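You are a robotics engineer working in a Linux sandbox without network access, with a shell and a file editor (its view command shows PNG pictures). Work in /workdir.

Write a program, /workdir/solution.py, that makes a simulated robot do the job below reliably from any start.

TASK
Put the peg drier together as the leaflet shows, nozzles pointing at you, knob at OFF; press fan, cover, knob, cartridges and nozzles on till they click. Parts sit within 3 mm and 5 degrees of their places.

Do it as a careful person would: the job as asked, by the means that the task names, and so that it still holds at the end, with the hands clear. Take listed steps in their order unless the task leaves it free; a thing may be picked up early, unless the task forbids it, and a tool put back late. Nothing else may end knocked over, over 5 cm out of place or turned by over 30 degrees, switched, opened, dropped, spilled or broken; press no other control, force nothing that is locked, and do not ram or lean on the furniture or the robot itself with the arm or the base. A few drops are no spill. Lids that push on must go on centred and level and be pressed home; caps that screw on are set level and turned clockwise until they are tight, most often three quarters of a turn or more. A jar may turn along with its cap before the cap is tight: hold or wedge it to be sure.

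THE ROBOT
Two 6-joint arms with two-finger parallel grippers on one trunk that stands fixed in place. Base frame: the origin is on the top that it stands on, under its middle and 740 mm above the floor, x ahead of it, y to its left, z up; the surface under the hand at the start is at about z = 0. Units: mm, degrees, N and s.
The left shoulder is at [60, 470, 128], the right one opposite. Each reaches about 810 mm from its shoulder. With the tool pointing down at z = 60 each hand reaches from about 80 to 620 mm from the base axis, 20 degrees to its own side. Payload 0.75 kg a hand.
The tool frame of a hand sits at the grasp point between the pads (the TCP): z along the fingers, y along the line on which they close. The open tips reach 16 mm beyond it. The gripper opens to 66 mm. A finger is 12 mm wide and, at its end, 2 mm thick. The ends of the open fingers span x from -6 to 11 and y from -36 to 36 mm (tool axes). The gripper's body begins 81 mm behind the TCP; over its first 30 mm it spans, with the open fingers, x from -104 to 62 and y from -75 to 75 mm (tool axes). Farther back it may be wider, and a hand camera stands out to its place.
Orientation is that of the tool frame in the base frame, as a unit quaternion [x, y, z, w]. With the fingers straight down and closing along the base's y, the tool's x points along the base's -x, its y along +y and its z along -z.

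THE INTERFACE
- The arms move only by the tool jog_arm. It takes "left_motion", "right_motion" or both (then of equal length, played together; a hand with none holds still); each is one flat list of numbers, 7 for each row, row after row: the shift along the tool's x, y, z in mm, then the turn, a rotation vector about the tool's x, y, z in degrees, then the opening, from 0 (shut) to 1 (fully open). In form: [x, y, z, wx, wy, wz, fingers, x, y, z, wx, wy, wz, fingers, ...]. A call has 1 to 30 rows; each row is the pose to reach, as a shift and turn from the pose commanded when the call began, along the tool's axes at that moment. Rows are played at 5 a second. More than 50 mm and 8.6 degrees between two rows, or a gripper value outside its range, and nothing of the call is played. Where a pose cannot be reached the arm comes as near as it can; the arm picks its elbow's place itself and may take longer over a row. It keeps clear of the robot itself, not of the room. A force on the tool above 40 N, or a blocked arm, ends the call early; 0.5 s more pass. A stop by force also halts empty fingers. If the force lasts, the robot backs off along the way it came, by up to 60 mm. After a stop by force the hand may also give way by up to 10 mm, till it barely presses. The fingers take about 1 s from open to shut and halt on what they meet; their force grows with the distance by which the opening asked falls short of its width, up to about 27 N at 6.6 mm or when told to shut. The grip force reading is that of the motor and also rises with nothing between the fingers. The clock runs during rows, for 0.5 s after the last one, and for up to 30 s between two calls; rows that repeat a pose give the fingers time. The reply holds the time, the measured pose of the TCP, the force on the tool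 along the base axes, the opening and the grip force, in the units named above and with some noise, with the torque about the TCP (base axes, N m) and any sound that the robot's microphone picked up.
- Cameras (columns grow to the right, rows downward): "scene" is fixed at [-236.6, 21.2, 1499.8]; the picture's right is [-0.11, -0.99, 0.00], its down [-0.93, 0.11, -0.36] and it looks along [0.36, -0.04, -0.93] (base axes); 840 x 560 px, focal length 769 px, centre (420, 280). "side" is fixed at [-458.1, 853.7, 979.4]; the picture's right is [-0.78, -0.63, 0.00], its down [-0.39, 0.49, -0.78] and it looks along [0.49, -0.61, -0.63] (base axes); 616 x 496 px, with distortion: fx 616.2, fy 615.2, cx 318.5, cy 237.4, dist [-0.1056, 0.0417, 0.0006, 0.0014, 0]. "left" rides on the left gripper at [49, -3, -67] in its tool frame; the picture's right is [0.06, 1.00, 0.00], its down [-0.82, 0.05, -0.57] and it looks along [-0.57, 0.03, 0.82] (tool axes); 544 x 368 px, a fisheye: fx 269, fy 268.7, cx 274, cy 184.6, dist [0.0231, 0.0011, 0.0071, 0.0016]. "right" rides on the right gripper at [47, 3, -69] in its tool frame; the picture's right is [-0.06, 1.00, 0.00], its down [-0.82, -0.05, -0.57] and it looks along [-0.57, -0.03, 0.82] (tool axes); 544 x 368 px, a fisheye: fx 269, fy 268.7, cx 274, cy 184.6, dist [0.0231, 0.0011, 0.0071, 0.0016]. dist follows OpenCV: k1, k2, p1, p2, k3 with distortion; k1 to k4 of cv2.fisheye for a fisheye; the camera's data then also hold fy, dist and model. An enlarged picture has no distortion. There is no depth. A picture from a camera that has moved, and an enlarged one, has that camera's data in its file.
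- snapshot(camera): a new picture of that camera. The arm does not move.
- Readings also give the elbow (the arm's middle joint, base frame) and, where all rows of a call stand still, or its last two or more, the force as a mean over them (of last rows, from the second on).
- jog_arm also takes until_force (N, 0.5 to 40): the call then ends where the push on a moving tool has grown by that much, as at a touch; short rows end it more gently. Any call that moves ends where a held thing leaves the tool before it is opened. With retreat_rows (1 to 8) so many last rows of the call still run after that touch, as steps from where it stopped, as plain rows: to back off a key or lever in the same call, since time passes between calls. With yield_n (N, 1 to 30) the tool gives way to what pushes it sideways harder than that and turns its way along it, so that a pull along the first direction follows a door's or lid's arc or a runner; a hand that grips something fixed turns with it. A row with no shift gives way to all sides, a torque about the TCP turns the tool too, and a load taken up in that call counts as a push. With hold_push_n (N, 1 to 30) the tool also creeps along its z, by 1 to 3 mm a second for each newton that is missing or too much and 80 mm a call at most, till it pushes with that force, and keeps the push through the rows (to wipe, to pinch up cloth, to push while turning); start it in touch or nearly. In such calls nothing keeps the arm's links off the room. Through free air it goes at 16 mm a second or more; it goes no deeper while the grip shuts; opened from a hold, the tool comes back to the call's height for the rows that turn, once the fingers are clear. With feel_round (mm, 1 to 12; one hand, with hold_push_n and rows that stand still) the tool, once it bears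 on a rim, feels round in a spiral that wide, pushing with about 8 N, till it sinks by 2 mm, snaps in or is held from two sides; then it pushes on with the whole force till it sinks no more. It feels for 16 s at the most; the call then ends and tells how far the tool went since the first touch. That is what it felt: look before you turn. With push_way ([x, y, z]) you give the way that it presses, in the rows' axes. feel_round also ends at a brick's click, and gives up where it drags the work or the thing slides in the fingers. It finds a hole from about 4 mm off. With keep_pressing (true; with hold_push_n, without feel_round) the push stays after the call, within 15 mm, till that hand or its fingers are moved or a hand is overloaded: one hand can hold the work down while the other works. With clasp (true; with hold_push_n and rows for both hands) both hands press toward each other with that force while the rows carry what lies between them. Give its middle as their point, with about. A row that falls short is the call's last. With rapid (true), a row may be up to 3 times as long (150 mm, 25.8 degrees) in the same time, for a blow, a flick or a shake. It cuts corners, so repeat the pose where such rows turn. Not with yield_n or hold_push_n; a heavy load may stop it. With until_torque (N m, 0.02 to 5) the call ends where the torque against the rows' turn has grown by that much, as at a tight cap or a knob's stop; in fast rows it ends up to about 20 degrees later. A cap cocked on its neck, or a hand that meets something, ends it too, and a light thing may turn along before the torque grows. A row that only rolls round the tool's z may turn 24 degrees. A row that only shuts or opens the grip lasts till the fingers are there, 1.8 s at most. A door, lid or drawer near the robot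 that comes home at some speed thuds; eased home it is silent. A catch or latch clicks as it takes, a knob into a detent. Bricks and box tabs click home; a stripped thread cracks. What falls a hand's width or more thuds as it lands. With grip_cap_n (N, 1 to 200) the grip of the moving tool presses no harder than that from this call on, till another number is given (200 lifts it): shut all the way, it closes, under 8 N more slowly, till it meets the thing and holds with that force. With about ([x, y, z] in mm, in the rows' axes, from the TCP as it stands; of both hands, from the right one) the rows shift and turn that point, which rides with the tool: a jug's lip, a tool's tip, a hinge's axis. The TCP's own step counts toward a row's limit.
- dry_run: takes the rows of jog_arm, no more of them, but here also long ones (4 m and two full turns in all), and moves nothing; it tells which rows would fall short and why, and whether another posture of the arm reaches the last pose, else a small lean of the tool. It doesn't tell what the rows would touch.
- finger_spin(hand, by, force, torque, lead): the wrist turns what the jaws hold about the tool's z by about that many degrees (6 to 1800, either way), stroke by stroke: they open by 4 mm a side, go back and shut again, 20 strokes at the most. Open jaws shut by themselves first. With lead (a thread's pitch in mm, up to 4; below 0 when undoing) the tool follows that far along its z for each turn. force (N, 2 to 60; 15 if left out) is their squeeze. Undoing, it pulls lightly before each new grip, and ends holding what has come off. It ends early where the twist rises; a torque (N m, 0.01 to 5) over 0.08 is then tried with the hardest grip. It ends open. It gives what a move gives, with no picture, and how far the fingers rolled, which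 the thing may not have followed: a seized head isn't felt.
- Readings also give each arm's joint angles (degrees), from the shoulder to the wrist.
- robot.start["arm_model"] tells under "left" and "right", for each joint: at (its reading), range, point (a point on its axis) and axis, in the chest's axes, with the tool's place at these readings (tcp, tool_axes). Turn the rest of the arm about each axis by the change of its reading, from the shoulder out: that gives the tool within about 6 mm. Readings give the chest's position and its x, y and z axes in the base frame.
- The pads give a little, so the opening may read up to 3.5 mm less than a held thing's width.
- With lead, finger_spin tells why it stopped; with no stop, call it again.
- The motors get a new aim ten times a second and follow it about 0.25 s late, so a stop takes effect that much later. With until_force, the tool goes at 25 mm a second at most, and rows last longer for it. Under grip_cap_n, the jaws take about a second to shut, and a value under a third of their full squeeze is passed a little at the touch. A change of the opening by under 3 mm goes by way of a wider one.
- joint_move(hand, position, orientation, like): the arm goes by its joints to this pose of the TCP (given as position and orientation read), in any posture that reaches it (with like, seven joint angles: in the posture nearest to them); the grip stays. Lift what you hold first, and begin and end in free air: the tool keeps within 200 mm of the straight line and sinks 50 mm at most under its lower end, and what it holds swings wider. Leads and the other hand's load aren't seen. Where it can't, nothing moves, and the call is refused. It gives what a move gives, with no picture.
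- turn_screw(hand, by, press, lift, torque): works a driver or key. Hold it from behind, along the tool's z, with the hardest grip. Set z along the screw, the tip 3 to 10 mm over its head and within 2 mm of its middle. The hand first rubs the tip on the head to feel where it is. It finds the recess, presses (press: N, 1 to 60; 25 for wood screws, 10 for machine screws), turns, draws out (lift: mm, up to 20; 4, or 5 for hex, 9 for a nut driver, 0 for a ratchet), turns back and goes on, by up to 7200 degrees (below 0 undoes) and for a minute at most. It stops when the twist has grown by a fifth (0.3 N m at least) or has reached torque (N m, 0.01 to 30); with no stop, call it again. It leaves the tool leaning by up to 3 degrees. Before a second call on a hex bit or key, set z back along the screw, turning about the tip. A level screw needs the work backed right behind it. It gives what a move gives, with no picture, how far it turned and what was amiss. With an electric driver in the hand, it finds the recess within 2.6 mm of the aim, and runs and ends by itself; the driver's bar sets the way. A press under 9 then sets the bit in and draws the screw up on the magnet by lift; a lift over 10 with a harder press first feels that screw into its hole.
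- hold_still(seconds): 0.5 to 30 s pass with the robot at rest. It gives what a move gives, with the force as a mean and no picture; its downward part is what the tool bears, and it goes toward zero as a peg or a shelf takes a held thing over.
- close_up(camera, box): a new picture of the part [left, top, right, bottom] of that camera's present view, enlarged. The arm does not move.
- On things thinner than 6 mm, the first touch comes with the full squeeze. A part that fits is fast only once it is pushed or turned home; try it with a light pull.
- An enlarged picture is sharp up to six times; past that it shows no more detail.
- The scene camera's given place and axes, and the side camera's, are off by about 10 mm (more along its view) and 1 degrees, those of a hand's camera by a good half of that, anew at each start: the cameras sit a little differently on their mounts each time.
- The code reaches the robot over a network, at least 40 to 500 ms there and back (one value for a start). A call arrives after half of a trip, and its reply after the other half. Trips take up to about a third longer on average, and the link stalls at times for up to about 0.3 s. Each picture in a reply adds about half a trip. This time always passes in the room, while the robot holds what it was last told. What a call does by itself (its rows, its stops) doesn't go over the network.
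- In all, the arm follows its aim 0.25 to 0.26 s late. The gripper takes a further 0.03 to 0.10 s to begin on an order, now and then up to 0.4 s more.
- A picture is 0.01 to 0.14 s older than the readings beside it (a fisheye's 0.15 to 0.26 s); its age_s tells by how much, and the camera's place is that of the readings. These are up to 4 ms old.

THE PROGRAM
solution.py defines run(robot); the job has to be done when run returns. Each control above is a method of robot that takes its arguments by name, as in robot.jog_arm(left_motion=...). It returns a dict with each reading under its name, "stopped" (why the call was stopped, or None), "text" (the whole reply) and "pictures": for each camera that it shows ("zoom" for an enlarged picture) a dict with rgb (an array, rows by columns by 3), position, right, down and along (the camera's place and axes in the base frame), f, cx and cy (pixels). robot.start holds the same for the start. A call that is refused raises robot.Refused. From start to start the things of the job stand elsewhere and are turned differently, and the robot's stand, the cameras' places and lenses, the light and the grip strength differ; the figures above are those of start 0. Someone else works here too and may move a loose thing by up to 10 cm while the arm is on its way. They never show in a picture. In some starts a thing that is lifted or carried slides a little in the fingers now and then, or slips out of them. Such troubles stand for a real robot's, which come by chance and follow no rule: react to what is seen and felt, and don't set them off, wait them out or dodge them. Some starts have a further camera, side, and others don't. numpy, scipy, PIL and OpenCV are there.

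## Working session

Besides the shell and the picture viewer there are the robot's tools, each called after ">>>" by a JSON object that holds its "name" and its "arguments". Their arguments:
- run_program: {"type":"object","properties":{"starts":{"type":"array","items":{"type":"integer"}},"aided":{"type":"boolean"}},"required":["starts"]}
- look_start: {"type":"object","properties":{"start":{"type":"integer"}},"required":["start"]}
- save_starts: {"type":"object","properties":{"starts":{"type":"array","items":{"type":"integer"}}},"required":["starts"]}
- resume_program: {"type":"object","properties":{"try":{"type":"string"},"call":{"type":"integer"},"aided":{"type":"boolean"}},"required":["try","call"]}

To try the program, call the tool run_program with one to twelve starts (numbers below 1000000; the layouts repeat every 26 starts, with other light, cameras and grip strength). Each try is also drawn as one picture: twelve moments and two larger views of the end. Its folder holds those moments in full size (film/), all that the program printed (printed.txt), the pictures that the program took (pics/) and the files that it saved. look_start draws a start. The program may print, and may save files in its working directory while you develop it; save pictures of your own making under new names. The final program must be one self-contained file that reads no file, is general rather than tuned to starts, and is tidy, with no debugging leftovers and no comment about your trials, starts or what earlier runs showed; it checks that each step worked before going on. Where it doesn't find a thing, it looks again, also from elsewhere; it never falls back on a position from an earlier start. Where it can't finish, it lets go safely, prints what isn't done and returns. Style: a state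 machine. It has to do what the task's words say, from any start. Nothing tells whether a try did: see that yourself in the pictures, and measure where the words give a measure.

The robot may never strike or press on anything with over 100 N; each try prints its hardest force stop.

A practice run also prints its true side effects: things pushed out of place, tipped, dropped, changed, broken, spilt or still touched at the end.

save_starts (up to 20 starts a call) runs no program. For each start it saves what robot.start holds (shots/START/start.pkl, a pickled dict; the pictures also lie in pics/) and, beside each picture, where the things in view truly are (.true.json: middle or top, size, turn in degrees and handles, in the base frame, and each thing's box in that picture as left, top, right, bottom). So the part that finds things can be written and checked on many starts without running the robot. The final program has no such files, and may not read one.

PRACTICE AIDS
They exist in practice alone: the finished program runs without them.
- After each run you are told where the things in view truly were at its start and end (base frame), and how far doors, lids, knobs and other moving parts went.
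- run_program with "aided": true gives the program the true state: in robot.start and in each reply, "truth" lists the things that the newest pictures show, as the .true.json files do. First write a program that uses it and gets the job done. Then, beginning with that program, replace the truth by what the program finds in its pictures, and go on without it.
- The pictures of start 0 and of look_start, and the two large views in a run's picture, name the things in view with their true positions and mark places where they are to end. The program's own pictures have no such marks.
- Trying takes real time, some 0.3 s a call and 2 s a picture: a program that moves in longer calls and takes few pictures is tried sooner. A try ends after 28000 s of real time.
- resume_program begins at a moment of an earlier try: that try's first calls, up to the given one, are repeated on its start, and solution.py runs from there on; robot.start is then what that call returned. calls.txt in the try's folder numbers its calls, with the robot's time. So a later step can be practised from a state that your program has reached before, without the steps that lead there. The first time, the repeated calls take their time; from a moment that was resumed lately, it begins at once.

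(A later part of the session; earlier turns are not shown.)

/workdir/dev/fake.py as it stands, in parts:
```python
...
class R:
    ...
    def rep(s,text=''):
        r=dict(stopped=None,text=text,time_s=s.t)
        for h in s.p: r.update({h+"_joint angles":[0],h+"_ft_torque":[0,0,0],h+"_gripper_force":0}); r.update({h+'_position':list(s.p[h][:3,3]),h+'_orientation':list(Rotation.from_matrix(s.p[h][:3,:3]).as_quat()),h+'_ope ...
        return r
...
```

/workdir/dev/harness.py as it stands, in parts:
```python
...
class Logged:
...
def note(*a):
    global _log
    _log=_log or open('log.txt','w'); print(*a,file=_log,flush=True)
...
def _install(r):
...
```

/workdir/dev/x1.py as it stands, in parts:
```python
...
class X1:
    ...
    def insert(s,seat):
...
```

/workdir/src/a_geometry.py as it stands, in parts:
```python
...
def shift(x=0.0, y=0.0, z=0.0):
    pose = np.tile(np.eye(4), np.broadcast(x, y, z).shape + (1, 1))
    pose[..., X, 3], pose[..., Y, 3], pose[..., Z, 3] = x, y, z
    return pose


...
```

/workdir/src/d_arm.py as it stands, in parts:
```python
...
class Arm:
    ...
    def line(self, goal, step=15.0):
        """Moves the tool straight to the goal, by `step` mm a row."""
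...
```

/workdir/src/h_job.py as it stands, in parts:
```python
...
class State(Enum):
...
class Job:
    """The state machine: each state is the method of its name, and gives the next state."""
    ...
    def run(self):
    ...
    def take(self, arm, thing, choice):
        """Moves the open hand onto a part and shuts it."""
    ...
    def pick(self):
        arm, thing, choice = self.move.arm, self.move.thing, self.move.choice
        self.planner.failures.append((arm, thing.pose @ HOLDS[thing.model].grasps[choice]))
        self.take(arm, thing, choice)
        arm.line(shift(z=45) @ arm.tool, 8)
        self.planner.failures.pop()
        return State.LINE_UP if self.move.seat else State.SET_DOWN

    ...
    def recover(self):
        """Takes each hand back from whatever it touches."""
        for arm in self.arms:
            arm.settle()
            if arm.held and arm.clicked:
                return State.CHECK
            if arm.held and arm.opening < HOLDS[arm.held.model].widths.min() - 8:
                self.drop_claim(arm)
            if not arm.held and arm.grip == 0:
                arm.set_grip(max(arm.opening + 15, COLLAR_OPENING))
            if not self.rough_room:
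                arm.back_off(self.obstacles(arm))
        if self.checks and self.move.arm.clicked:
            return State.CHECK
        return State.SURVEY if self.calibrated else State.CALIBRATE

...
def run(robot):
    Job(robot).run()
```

```bash
cd /workdir && cat src/f_plan.py; cat dev/harness.py dev/fake.py build.py
```

```text
# ---------------------------------------------------------------- planning

HEADINGS = np.arange(0, 360, 15.0)
LEANS = (-90, -75, -60, -48, -35, -25, -12, 0, 12, 25, 35, 48, 60, 75, 90)
FACING = -90.0
COLLAR_OPENING = 50.0


class Hold:
    """The ways to grip one kind of part: a row for each place of the pads and lean, a column for each heading.

    `widths` gives the part's width between the pads at the headings that suit it, or at any.
    """

    def __init__(self, model, places, widths, best_lean=0.0):
        self.model = model
        rows = np.array([(*place, lean, rank) for rank, place in enumerate(places) for lean in LEANS])
        aside, height, self.leans, rank = rows.T[..., None]
        self.grasps = turn(Z, HEADINGS) @ shift(aside, 0, height) @ turn(Y, 180 + self.leans) @ shift(z=-PAD)
        self.widths = np.array([widths.get(heading % 180, widths.get("any", np.inf)) for heading in HEADINGS])
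        self.opening = min(max(widths.values()) + 15, FULL_OPENING)
        self.back = max(60, model.height - height.min() + 30)
        self.costs = np.minimum(((self.leans - best_lean) / 30) ** 2, 3) + rank.clip(0, 1) + np.where(np.isinf(self.widths), np.inf, 0)
        beads = np.vstack([hand_beads(self.opening), [48, 0, -68, 30]])
        way_in = self.grasps[:, :, None] @ shift(z=np.array([0, -15, -30, -50]))
        self.costs[clearance(carry(way_in, beads[:, :3]), beads[:, 3], model.solids, 10).min(2) < 2.5] = np.inf

    def turned(self, costs, angle):
        """The costs of the grasps once the part is turned by the angle."""
        return np.roll(costs, -round(angle / 15), axis=1)

    def over_turns(self, costs):
        """The least cost of each grasp over the turns that leave the part looking the same, and that turn."""
        angles = np.arange(0, 360, self.model.period or 15)
        options = np.array([self.turned(costs, angle) for angle in angles])
        return options.min(0), angles[options.argmin(0)]


HOLDS = {hold.model: hold for hold in (
    Hold(FAN, [(0, 23)], {"any": 14}),
    Hold(FILTER, [(0, 18)], {"any": 51}),
    Hold(COVER, [(0, 16)], {"any": 59}),
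    Hold(CARTRIDGE, [(0, 28)], {90: 18, 0: 30}),
    Hold(KNOB, [(0, 11)], {"any": 32}),
    Hold(TRAY, [(0, 10), (25, 10), (-25, 10)], {90: 58}),
    Hold(TUBE, [(0, 120), (0, 85), (0, 50)], {"any": 30}, -10),
    Hold(NOZZLE, [(0, 25)], {"any": 34}, -10),
)}


@dataclass
class Move:
    """One arm takes a part, with one of its Hold's grasps, to a pose on the table or in a seat."""
    cost: float
    arm: Arm = None
    thing: Thing = None
    choice: tuple = None
    goal: np.ndarray = None
    seat: Seat = None


NO_MOVE = Move(np.inf)


def cheapest(moves):
    return min([NO_MOVE, *moves], key=lambda move: move.cost)


def least(costs):
    """The least of the costs, and its row and column."""
    return costs.min(), np.unravel_index(costs.argmin(), costs.shape)


def strain(joints):
    """A cost for postures near a joint's limit or at full stretch."""
    return np.where(slack(joints) > 0, 4 / (slack(joints).clip(0) + 2) + ((55 - joints[..., 2]).clip(0) / 14) ** 2, np.inf)


def viewpoints(arm, target, distance, solids, room=25):
    """Clear postures from which the hand's camera sees the target, above the fingers, at that distance."""
    lean, heading, spin = np.array([(0, 0, spin) for spin in range(0, 360, 30)]
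                                   + list(product((16, 32, 45), range(0, 360, 45), range(0, 360, 30)))).T
    sights = shift(*target) @ turn(Z, heading) @ turn(Y, 180 + lean) @ turn(Z, spin) @ shift(z=-distance)
    joints = arm.solve(sights @ inv(arm.camera @ turn(X, 12)))
    good = slack(joints) > 5
    if good.any():
        good[good] = arm.gaps(joints[good], solids, load=arm.load()) > room
    return joints[good], lean[good]


class Planner:
    """Chooses which arm takes which part where, and how the base is turned."""

    def __init__(self, world, arms):
        self.world, self.arms = world, arms
        self.failures = []

    def costs(self, arm, model, pose, solids, lift=40.0, among=True):
        """For each grasp of a part at this pose, how awkward it is to reach, leave and lift from there."""
        hold = HOLDS[model]
        tools = pose @ hold.grasps
        joints = arm.solve(np.stack([tools, tools @ shift(z=-25), tools @ shift(z=-hold.back), shift(z=lift) @ tools], 2))
        costs = strain(joints).max(2)
        costs[(np.ptp(joints, axis=2).max(-1) > 60) | ~np.asarray(among)] = np.inf
        possible = np.isfinite(costs)
        if possible.any():
            gaps = arm.gaps(joints[possible], solids, hold.opening, limit=16).min(1)
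            costs[possible] += np.where(gaps > 1.5, 16 / gaps.clip(1) - 1, np.inf)
        for tool in (tool for failed, tool in self.failures if failed is arm):
            apart = motion_of(inv(tool) @ tools.reshape(-1, 4, 4)).reshape(*costs.shape, 6)
            costs += 6 * np.exp(-(norm(apart) / 40) ** 2)
        return costs

    def pick_costs(self, arm, thing, without=()):
        own = HOLDS[thing.model].costs
        return own + self.costs(arm, thing.model, thing.pose, self.world.obstacles([thing, *without]), among=np.isfinite(own))

    def seat_costs(self, arm, seat, solids):
        hold, well = HOLDS[seat.model], 9 * (seat.model is FAN)
        pose = shift(z=well) @ self.world.at_seat(seat).pose
        unsure = (hold.leans / 35) ** 4 + 5 * np.cos(np.radians(HEADINGS)) ** 4 * (seat.model is NOZZLE)
        return hold.over_turns(self.costs(arm, seat.model, pose, solids, seat.entry + 30) + unsure)

    def spots(self, model, arms, solids, count):
        """Roomy places on the table within the reach of all these arms, best first."""
        places = np.array(list(product(range(80, 600, 15), range(-570, 571, 15), [12.0])))
        places = places[(np.abs(carry(inv(self.world.table.pose), places)[:, :2]) < (360, 540)).all(1)]
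        costs = sum(((norm(places - place_of(arm.foot)) - 400) / 200) ** 6 for arm in arms)
        places, costs = places[costs < 14], costs[costs < 14]
        gaps = clearance(places[:, None], np.array([min(model.radius, 28)]), solids, 70)
        costs, chosen = costs + np.where(gaps > 8, 100 / gaps.clip(1), np.inf), []
        while len(chosen) < count and np.isfinite(costs).any():
            chosen += [shift(*places[costs.argmin(), :2])]
            costs[norm(places - places[costs.argmin()]) < 40] = np.inf
        return chosen

    def set_downs(self, arm, picks, onward=None, keep_out=(), without=()):
        """Yields moves that stand a part on the table; `picks` maps parts of one kind to their grasps' costs.

        `onward` is an arm that is to take the part from there, with the costs of its grasps at the seat.
        """
        picks = {thing: costs for thing, costs in picks.items() if np.isfinite(costs).any()}
        if not picks:
            return
        model = next(iter(picks)).model
        hold, arms = HOLDS[model], {arm, onward[0] if onward else arm}
        things = self.world.fixtures() + self.world.things([*without, *(picks if len(picks) == 1 else ())])
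        for spot in self.spots(model, arms, things + list(keep_out), 6):
            there = {each: self.costs(each, model, spot, things + [FLOOR]) for each in arms}
            gaps = clearance(carry(spot @ turn(Z, HEADINGS), model.beads[:, :3]), model.beads[:, 3],
                             things + list(keep_out), 40)
            for angle, gap in zip(HEADINGS[gaps > 6], gaps[gaps > 6]):
                later = (hold.costs + hold.turned(there[onward[0]], angle) + onward[1]).min() if onward else 0
                for thing, costs in picks.items():
                    cost, choice = least(costs + hold.turned(there[arm], angle))
                    yield Move(cost + later + 40 / gap, arm, thing, choice, spot @ turn(Z, angle))

    def lay_downs(self, arm, thing, picks, without=()):
        """Yields moves that lay a lying part where it is easier to stand up; `picks` are its grasps' costs."""
        model, hold = thing.model, HOLDS[thing.model]
        if thing.upright or not model.lies or np.isinf(picks).all():
            return
        rest = max(model.lies, key=lambda rest: rest[Z, :3] @ thing.pose[Z, :3])
        from_above = np.isfinite(hold.costs) & (tilt_of(rest @ hold.grasps) > 130)
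        things = self.world.fixtures() + self.world.things([thing, *without])
        for spot in self.spots(model, [arm], things, 4):
            standing = self.costs(arm, model, spot, things + [FLOOR]).min(1, keepdims=True)
            for pose in spot @ turn(Z, HEADINGS[::2]) @ rest:
                gap = clearance(carry(pose, model.beads[:, :3]), model.beads[:, 3], things, 40)
                if gap > 10:
                    there = self.costs(arm, model, pose, things + [FLOOR], among=from_above)
                    cost, choice = least(picks + there)
                    yield Move(cost + (hold.costs + there + standing).min() + 40 / gap, arm, thing, choice, pose)

    def toward(self, seat, without=()):
        """The best first move for filling a seat: straight there, or by way of the table."""
        things = [thing for thing in self.world.loose if thing.model is seat.model and thing not in without]
        picks = {arm: {thing: self.pick_costs(arm, thing, without) for thing in things} for arm in self.arms}
        places = {arm: self.seat_costs(arm, seat, self.world.obstacles(without)) for arm in self.arms}
        moves = []
        for arm, thing in product(self.arms, things):
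            cost, choice = least(picks[arm][thing] + places[arm][0])
            moves += [Move(cost - 3, arm, thing, choice, seat.pose @ turn(Z, places[arm][1][choice]), seat)]
        for arm, other in product(self.arms, repeat=2):
            floor = min([costs.min() for costs in picks[arm].values()], default=np.inf) + places[other][0].min()
            if floor + 3 < cheapest(moves).cost:
                moves += self.set_downs(arm, picks[arm], (other, places[other][0]), without=without)
        onward = min((costs + HOLDS[seat.model].costs).min() for costs, _ in places.values()) + 6
        for arm, thing in product(self.arms, things):
            if picks[arm][thing].min() + onward + 6 < cheapest(moves).cost:
                moves += [replace(move, cost=move.cost + onward)
                          for move in self.lay_downs(arm, thing, picks[arm][thing], without)]
        return cheapest(moves)

    def aside(self, thing, keep_out):
        """The best move that gets a part out of the way."""
        picks = {arm: self.pick_costs(arm, thing) for arm in self.arms}
        move = cheapest(move for arm in self.arms for move in self.set_downs(arm, {thing: picks[arm]}, keep_out=keep_out))
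        if move is NO_MOVE:
            return cheapest(move for arm in self.arms for move in self.lay_downs(arm, thing, picks[arm]))
        return move

    def put_away(self, move):
        """The best way to free a hand that is in the middle of a move."""
        picks = np.full(HOLDS[move.thing.model].costs.shape, np.inf)
        picks[move.choice] = 0
        best = cheapest(self.set_downs(move.arm, {move.thing: picks}))
        return cheapest(self.lay_downs(move.arm, move.thing, picks)) if best is NO_MOVE else best

    def hemmed_in(self, seat, step):
        """How hard a seat would be to reach if it were the last of its step."""
        others = solids_of(self.world.at_seat(other) for other in step if other is not seat)
        solids = self.world.obstacles(self.world.loose) + others
        return min((self.seat_costs(arm, seat, solids)[0] + HOLDS[seat.model].costs).min() for arm in self.arms)

    def next_move(self, step):
        """The next move of a step, which may be to shift a part that is in the way."""
        seats = [seat for seat in step if not seat.filled]
        if len(seats) > 1:
            seats.sort(key=lambda seat: -self.hemmed_in(seat, step))
        move = self.toward(seats[0])
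        if move is not NO_MOVE:
            return move
        wanted = [thing for thing in self.world.loose if thing.model is seats[0].model] + [self.world.at_seat(seats[0])]
        for thing in sorted(self.world.loose, key=lambda thing: min(norm(thing.middle - near.middle) for near in wanted)):
            if self.toward(seats[0], [thing]) is not NO_MOVE:
                keep_out = [lathe((130, 0), (130, 60)).at(level(near.pose, 0)) for near in wanted + [thing]]
                move = self.aside(thing, keep_out)
                if move is not NO_MOVE:
                    return move
        return cheapest(self.toward(seat) for seat in seats[1:])

    def base_paths(self):
        """Ways to slide the base to a free place and turn its front to the robot, best first.

        Each comes with the poses of its first stroke, the room it sweeps and the parts that stand there.
        """
        start, fixtures = self.world.base.pose, self.world.fixtures()
        rim = np.vstack([rectangle(0, 0, z, 162, 97, spacing=20)[:, :3] for z in (-50, -12)] + [BASE.solids[0].corners])
        needed, options = wrap(FACING - yaw_of(start)), []
        angles = [angle + 3 * np.sign(angle) for angle in (needed, needed - 360 * np.sign(needed)) if abs(angle) < 200]
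        for x, y, angle, wait in product(range(255, 346, 15), range(-60, 91, 15), angles, (0, 3, 6)):
            turns = np.append(np.zeros(wait), np.linspace(0, angle, 8 + int(abs(angle) / 7)))
            slide = np.array([x, y, DECK]) - place_of(start)
            path = shift(*np.outer(slide, np.minimum(np.arange(len(turns)) / 7, 1))) @ start @ turn(Z, turns)
            gaps = clearance(carry(path, rim), np.zeros(1), fixtures, 15)
            if gaps.min() < min(gaps[0] - 1, 10) or gaps[7:].min() < 10:
                continue
            swept = [BASE.solids[0].at(pose) for pose in path]
            ahead = [thing for thing in self.world.loose
                     if clearance(carry(thing.pose, thing.model.beads[:, :3]), thing.model.beads[:, 3], swept, 20) < 10]
            first = path[np.abs(turns) <= (abs(angle) / 2 if abs(angle) > 110 else 111)]
            cost = len(ahead) + np.hypot(x - 300, y + 10) / 50 + norm(slide) * (1 + wait / 3) / 100 + abs(angle) / 100
            options += [(cost, first, swept, ahead)]
        return [option[1:] for option in sorted(options, key=lambda option: option[0])]

    def collar_paths(self, path):
        """Tool poses for both arms whose hands, on opposite collars, come down, take the base along the path and rise."""
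        lean, heading = np.array(list(product((0, -12, 12, -24, 24), HEADINGS))).T
        hands = shift(z=4.5 + np.abs(lean) / 12) @ turn(Z, heading) @ turn(Y, 180 + lean) @ shift(-3, 0, -13)
        raised = np.vstack([shift(z=50) @ path[:1], path, shift(z=50) @ path[-1:]])
        solids, best = self.world.obstacles([self.world.base]), (np.inf, None)
        for x, y in SOCKETS:
            total, tools, others = 0.0, {}, []
            for arm, way in zip(self.arms, (1, -1)):
                options = raised @ shift(way * x, way * y) @ hands[:, None]
                joints = arm.solve(options)
                costs = strain(joints).max(1) + (lean / 15) ** 2
                costs[np.abs(np.diff(joints, axis=1)).max((1, 2)) > 25] = np.inf
                possible = np.isfinite(costs)
                if not possible.any():
                    break
                gaps = np.min([arm.gaps(joints[possible, k], solids + (others[k] if others else []), COLLAR_OPENING)
                               for k in range(len(raised))], 0)
                costs[possible] += np.where(gaps > 8, 60 / gaps.clip(1), np.inf)
                total, tools[arm] = total + costs.min(), options[costs.argmin()]
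                others = [arm.solids(posture) for posture in joints[costs.argmin()]] if np.isfinite(total) else []
            else:
                best = min(best, (total, tools), key=lambda entry: entry[0])
        return best[1]

    def next_for_base(self):
        """What to do next for turning the base: a move that clears a part away, or else the hands' paths."""
        for path, swept, ahead in self.base_paths()[:12]:
            move = next((move for move in (self.aside(thing, swept) for thing in ahead) if move is not NO_MOVE), NO_MOVE)
            tools = None if ahead else self.collar_paths(path)
            if tools or move is not NO_MOVE:
                return move, tools and (path, tools)
        return NO_MOVE, None
# ===== development harness (not part of the final program)
import sys as _sys, pickle as _pk, time as _time, os as _os, traceback as _tb
_sys.path.insert(0,'/workdir/dev')
np.set_printoptions(linewidth=200,suppress=True,precision=1)
class Logged:
    def __init__(s,robot): s._r=robot; s.start=robot.start; s.Refused=robot.Refused; s.n=0; s.last=robot.start; s.truth=robot.start.get('truth'); s.f=open('texts.txt','w'); s.t=0; s.pic=None
    def __getattr__(s,name):
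        def call(**k):
            r=getattr(s._r,name)(**k); s.n+=1
            if 'left_position' in r: s.last=r; s.t=r['time_s']
            if r.get('truth'): s.truth=r['truth']
            e=extra(r); s.pending=(s.n,name,k,{a:b for a,b in r.items() if a not in('pictures','text')},e); s.dump()
            s.f.write(f"#{s.n} {name} {({a:(b if not a.endswith('_motion') else (len(b)//7,b[-7:])) for a,b in k.items()})}\n"+e+'\n'); s.f.flush()
            if name=='jog_arm' and ('heard' in e or r['stopped'] or 'reach' in e): note('   !',' | '.join(x for x in e.split(' | ')[1:] if not x.startswith('stops so'))[:200])
            return r
        return call
    def dump(s):
        n,name,k,r,e=s.pending; job=globals().get('JOB'); arms=getattr(job,'arms',[])
        row=dict(n=n,name=name,args=k,reply=r,extra=e,state=getattr(job,'state',None),goal=getattr(job,'goal',None),base=job.world.base.pose if hasattr(job,'world') else None,
                 arms={a.side:dict(aim=a.aim,cal=(a.offsets,a.mount,a.foot),held=a.held and a.held.model.name,grasp=a.grasp) for a in arms})
        with open('calls.pkl','ab') as f: _pk.dump(row,f)
def extra(r): return ' | '.join(l for l in r['text'].split('\n') if l and not l.startswith(('left_','right_','chest','left joints','right joints','truth')))
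_log=None
def note(*a):
    global _log
    _log=_log or open('log.txt','w'); print(*a,file=_log,flush=True)
NAMES={'peg drier base':BASE,'air filter':FILTER,'drip tray':TRAY,'riser tube':TUBE,'fan wheel':FAN,'filter cover':COVER,'timer knob':KNOB,'scent cartridge':CARTRIDGE,'air nozzle':NOZZLE}
def save_view(view,items,name):
    import dbg
    _os.makedirs('fits',exist_ok=True)
    cv2.imwrite(f'fits/{name}.jpg',dbg.draw(view,items,text=name),[1,80])
    _pk.dump(dict(jpg=cv2.imencode('.jpg',(view.rgb*140).clip(0,255).astype('u1'),[1,97])[1],f=view.f,centre=view.centre,pose=view.pose,
                  screens=[(s.corners.astype('f4'),s.planes.astype('f4')) for s in view.screens if len(view.rgb)>600 or s.hides(view.eye,view.eye+600*unit(s.corners[:3]*.9+.1*s.corners.mean(0)-view.eye),0).any()],items=[(m.name,p) for m,p in items]),open(f'fits/{name}.pkl','wb'))
def _install(r):
    g=globals(); fit0=fit; play0=Arm.play; inner=[0]
    def fit1(views,model,pose,spread,reach,pivot=None,tries=5):
        out=fit0(views,model,pose,spread,reach,pivot,tries); caller=_sys._getframe(1)
        while caller.f_code.co_name=='<genexpr>' or caller.f_code.co_name=='best_of': caller=caller.f_back
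        who=caller.f_code.co_name
        if who=='fit_held' and tries==1: return out
        if who in ('sight','measure_held','measure_base','line_up','check','calibrate','examine','inspect','fit_held','measure_seat'):
            inner[0]+=1; name=f'{r.n:04d}_{who}_{model.name}'; pv=shift(*carry(pose,[model.middle])[0]) if pivot is None else pivot
            if who!='examine' or out[1]>.6: note(f'    fit {name} a={out[1]:.2f}',motion_of(inv(pv)@out[0]@inv(pose)@pv))
            v=views[-1]
            if out[1]>=getattr(v,'best',{}).get(name,0): v.best={**getattr(v,'best',{}),name:out[1]}; save_view(v,[(model,out[0])],name)
        return out
    g['fit']=fit1
    find0=World.find_parts
    def find1(w,view):
        find0(w,view); save_view(view,[(t.model,t.pose) for t in w.loose+[w.base]],f'{r.n:04d}_survey')
        note('    missing',[m.name for m in HOLDS for _ in range(w.missing(m))],'base',place_of(w.base.pose),yaw_of(w.base.pose).round(1))
    World.find_parts=find1
    def traced(name):
        f0=getattr(Arm,name)
        def f(arm,goal,point,*a,**k):
            try: return f0(arm,goal,point,*a,**k)
            finally: note(f'      {name}{a or ""} #{r.n} miss',arm.miss(goal,point),'rot',motion_of(inv(goal)@arm.tool)[3:],*(['h',JOB.height().round(1),'off',JOB.offset()] if arm.held and JOB.state in ('enter','press') else []),'F',np.array(r.last[arm.side+'_ft_force']).round(0))
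        setattr(Arm,name,f)
    traced('ease'); traced('press')
    touch0=Job.touch_down; lower0=Arm.lower; hs=[]
    def lower1(arm,d):
        lower0(arm,d); hs.append(JOB.height())
    def touch1(job,arm,h):
        hs[:]=[job.height()]; o=job.offset(); n=r.n
        try: touch0(job,arm,h)
        finally: note(f'      touch({h}) #{n}-{r.n}',np.array(hs),'off',o,job.offset(),'F',np.array(r.last[arm.side+'_ft_force']).round(0))
    Arm.lower=lower1; Job.touch_down=touch1
    def state(name):
        f0=getattr(Job,name)
        def f(job):
            global JOB
            JOB=job; job.state=name; c=_time.process_time(); note(f'{name.upper()} #{r.n} t={r.t:.0f}')
            try: return f0(job)
            except (Setback,r.Refused) as e: note('  SETBACK',e,f'#{r.n}'); raise
            finally:
                m=job.move
                if name=='plan' and m.arm: h=HOLDS[m.thing.model]; note('  ==',m.arm.side,m.thing.model.name,m.thing.middle.round(0),f'tilt {tilt_of(m.thing.pose):.0f} lean {h.leans[m.choice[0],0]} head {HEADINGS[m.choice[1]]} cost {m.cost:.1f}','seat' if m.seat else 'table',place_of(m.goal),f'cpu {_time.process_time()-c:.1f}')
                if name=='pick': note('    opening',m.arm.opening)
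                if name in ('check','set_down','calibrate','survey') and r.truth:
                    P=job.world.base.pose if name in ('calibrate','survey') else job.goal; model=BASE if name in ('calibrate','survey') else m.thing.model
                    tb=[t for t in r.truth if NAMES.get(t['name']) is BASE]
                    for t in r.truth:
                        d=np.array(t['centre'])-carry(P,[model.middle])[0]
                        if NAMES.get(t['name']) is model and norm(d[:2])<40: note('    truth-goal',d,'yaw',wrap(t['yaw']-yaw_of(P)).round(1),'tilt',t['tilt'])
        setattr(Job,name,f)
    for s in State:
        if s is not State.DONE: state(s.name.lower())
def run(robot):
    r=Logged(robot); _install(r); job=Job(r)
    try: job.run()
    except Exception: print(_tb.format_exc()[-900:])
    print(f'calls {r.n} t={r.t:.0f} cpu={_time.process_time():.0f} setbacks {job.setbacks}')
"""a crude stand-in robot to shake out errors before a real try (kinematics only, blank pictures, surveyed world from dev/worlds)"""
import sys,pickle,json,os,numpy as np
sys.path.insert(0,'/workdir'); import solution as S
from scipy.spatial.transform import Rotation
class R:
    class Refused(Exception): pass
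    def __init__(s,n):
        s.start=pickle.load(open(f'/workdir/shots/{n}/start.pkl','rb'))
        s.a={h:S.Arm(s,h) for h in S.SHOULDERS}; s.p={h:s.a[h].reading for h in s.a}; s.c=dict(s.p); s.o={h:66 for h in s.a}; s.t=0
    def rep(s,text=''):
        r=dict(stopped=None,text=text,time_s=s.t)
        for h in s.p: r.update({h+"_joint angles":[0],h+"_ft_torque":[0,0,0],h+"_gripper_force":0}); r.update({h+'_position':list(s.p[h][:3,3]),h+'_orientation':list(Rotation.from_matrix(s.p[h][:3,:3]).as_quat()),h+'_opening':s.o[h],h+'_ft_force':[0,0,0]})
        return r
    def to(s,h,P):
        s.c[h]=P; f=s.a[h].nominal; q=S.solve(f,s.p[h]); c=S.solve(f,P); g=S.sag_of(c); c=c+g; fr=S.FRICTION+S.FRICTION_PER_LOAD*abs(g); q=np.clip(q,c-fr,c+fr); s.p[h]=S.links(f,q)[2]; assert np.isfinite(q).all()
        J=getattr(S,'JOB',None)
        if J and J.state in('press','set_down') and J.move.arm.side==h and J.move.arm.held:
            d=(s.p[h]@J.move.arm.grasp)[2,3]-J.goal[2,3]
            if d<0: s.p[h]=S.shift(z=-d)@s.p[h]
    def jog_arm(s,**k):
        J=S.JOB
        for h in s.p:
            if h+'_motion' in k:
                m=np.array(k[h+'_motion']).reshape(-1,7); P=S.pose_of(np.vstack([np.zeros(6),m[:,:6]])); d=S.motion_of(S.inv(P[:-1])@P[1:])
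                assert len(m)<=30 and S.norm(d[:,:3]).max()<50 and S.norm(d[:,3:]).max()<8.6,d
                for Q in s.c[h]@P[1:]: s.to(h,Q)
                s.o[h]=m[-1,6]*66 or (S.HOLDS[J.move.thing.model].widths[J.move.choice[1]]-1.5 if J.state!='turn_base' and J.move.arm and J.move.arm.side==h else 0); s.t+=.5+.2*len(m)
        return s.rep('snap' if J.state=='press' and J.move.seat.clicks and J.height()<1 else '')
    def joint_move(s,hand,position,orientation,like=None):
        P=S.shift(*position); P[:3,:3]=Rotation.from_quat(orientation).as_matrix(); s.to(hand,P); s.t+=.8; return s.rep()
    def close_up(s,camera,box):
        s.t+=1
        if camera=='scene': return dict(text='',pictures=dict(zoom=s.start['pictures']['scene']))
        C=s.p[camera]@s.a[camera].bracket
        return dict(text='',pictures=dict(zoom=dict(rgb=np.full((544,544,3),100,'u1'),f=400,cx=272,cy=272,position=C[:3,3],right=C[:3,0],down=C[:3,1],along=C[:3,2])))
if __name__=='__main__':
    os.makedirs('/tmp/fake',exist_ok=True); os.chdir('/tmp/fake'); n=int(sys.argv[1]); d=pickle.load(open(f'/workdir/dev/worlds/{n%26}.pkl','rb')); M={m.name:m for m in S.HOLDS}
    S.fit=lambda v,m,p,*a,**k:(p,1.0); S.search=lambda v,m,ps,r,b=():[ps[len(ps)//2]]; S.save_view=lambda *a:None; S.likeness=lambda *a:1; S.find_base=lambda v:d['fix'][3]
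    def ff(w,v): w.table.pose,w.leaflet.pose,w.rack.pose=d['fix'][:3]
    def fp(w,v):
        if not w.loose and not w.seated: w.loose=[S.Thing(M[k],p) for k,p in d['loose']]
    S.World.find_fixtures=ff; S.World.find_parts=fp; S.World.review=lambda w,v:None; S.World.explanations=lambda *a:[]
    r=R(n); S.run(r)
import sys,glob
src=''.join(open(f).read() for f in sorted(glob.glob('/workdir/src/*.py')))
open('/workdir/dev/lib.py','w').write(src)
if len(sys.argv)>1:
    if sys.argv[1]=='final': open('/workdir/solution.py','w').write(src)
    else: open('/workdir/solution.py','w').write(src+'\n\n'+open('/workdir/dev/harness.py').read()+'\n\n'+''.join(open(f'/workdir/dev/{a}.py').read() for a in sys.argv[1:] if a!='dev'))
```

```bash
cd /workdir && cat > /tmp/e1.py <<'EOF'
import sys; sys.path.insert(0,'/workdir/dev'); from ed import sub
sub('src/h_job.py','''        self.take(arm, thing, choice)
        arm.line(shift(z=45) @ arm.tool, 8)
''','''        self.take(arm, thing, choice)
        arm.line(shift(z=45) @ arm.tool, 8)
        arm.clicked = False
''')
sub('src/h_job.py','''        arm, thing, choice = self.move.arm, self.move.thing, self.move.choice
        self.planner.failures.append(''','''        arm, thing, choice = self.move.arm, self.move.thing, self.move.choice
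        self.planner.failures.append(''')
sub('src/h_job.py','''            if arm.held and arm.clicked:
                return State.CHECK''','''            if arm.held and arm.clicked and self.line_ups:
                return State.CHECK''')
sub('dev/fake.py','''    def joint_move(''','''    def hold_still(s,seconds): s.t+=seconds; return s.rep()
    def joint_move(''')
sub('dev/fake.py',"if J.state!='turn_base' and J.move.arm and J.move.arm.side==h else 0)","if J.state!='turn_base' and J.move.arm and J.move.arm.side==h else 32)")
sub('dev/harness.py','''    r=Logged(robot); _install(r); job=Job(r)
    try: job.run()
    except Exception: print(_tb.format_exc()[-900:])
    print(f'calls {r.n} t={r.t:.0f} cpu={_time.process_time():.0f} setbacks {job.setbacks}')''','''    import builtins; said=[]
    def quiet(*a,**k):
        if 'file' in k: return builtins.print(*a,**k)
        said.append(' '.join(map(str,a)))
    globals()['print']=quiet
    r=Logged(robot); _install(r); job=Job(r)
    try: job.run()
    except Exception: builtins.print(_tb.format_exc()[-900:]); note(_tb.format_exc())
    builtins.print(said[-1][:200] if said else '',f'calls {r.n} t={r.t:.0f} cpu={_time.process_time():.0f} setbacks {job.setbacks}')''')
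EOF
python /tmp/e1.py && grep -n "relax\|pin_paths\|time\.\|import " src/*.py; cat dev/brief.py; python build.py dev && export OMP_NUM_THREADS=1 && (time python dev/fake.py 9) 2>&1 | tail -20
```

```text
src/a_geometry.py:7:import re
src/a_geometry.py:8:from contextlib import suppress
src/a_geometry.py:9:from dataclasses import dataclass, replace
src/a_geometry.py:10:from enum import Enum, auto
src/a_geometry.py:11:from itertools import product
src/a_geometry.py:13:import cv2
src/a_geometry.py:14:import numpy as np
src/a_geometry.py:15:from scipy.optimize import least_squares
src/a_geometry.py:16:from scipy.sparse.csgraph import dijkstra
src/a_geometry.py:17:from scipy.spatial import ConvexHull
src/a_geometry.py:18:from scipy.spatial.transform import Rotation
"""one line per move from log.txt"""
import sys,re
for d in sys.argv[1:]:
    print('##',d); out=[]; st=''
    for l in open(f'/workdir/runs/{d}/log.txt'):
        l=l.rstrip(); w=l.split()
        if l[0].isalpha():
            st=w[0]
            if st=='APPROACH': out.append(f"\n{w[1]} {cur}")
            if st=='ENTER': out.append(' E')
            if st=='PRESS': out.append(' P')
            if st in('TURN_BASE','EXAMINE','SURVEY','ADJUST','INSPECT'): out.append(' '+st[:4]+w[1])
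        elif w[0]=='==': cur=f"{w[1][0].upper()} {w[2][:4]} L{w[w.index('lean')+1]} "+('' if 'seat' in w else 'table')
        elif w[0]=='fit' and st not in('CALIBRATE','ENTER') and 'sight' not in w[1] and 'examine' not in w[1]: out.append(' '+w[1].split('_')[-2][:2]+(w[2][4:] if w[2][2]=='0' else '99'))
        elif w[0]=='SETBACK': out.append(' !!'+' '.join(w[2:])[:26])
        elif w[0].startswith('press'): out.append('.')
        elif w[0].startswith('touch') and st=='ENTER': out.append('v')
        elif w[0]=='!' and 'heard' in l: out.append('<'+l.split('heard: ')[1][:4]+'>')
    print(re.sub(r'\.{4,}',lambda m:f'.{len(m[0])}',''.join(out)))
The drier is put together. calls 903 t=1178 cpu=55 setbacks 0

real	0m55.912s
user	0m53.624s
sys	0m0.975s
```

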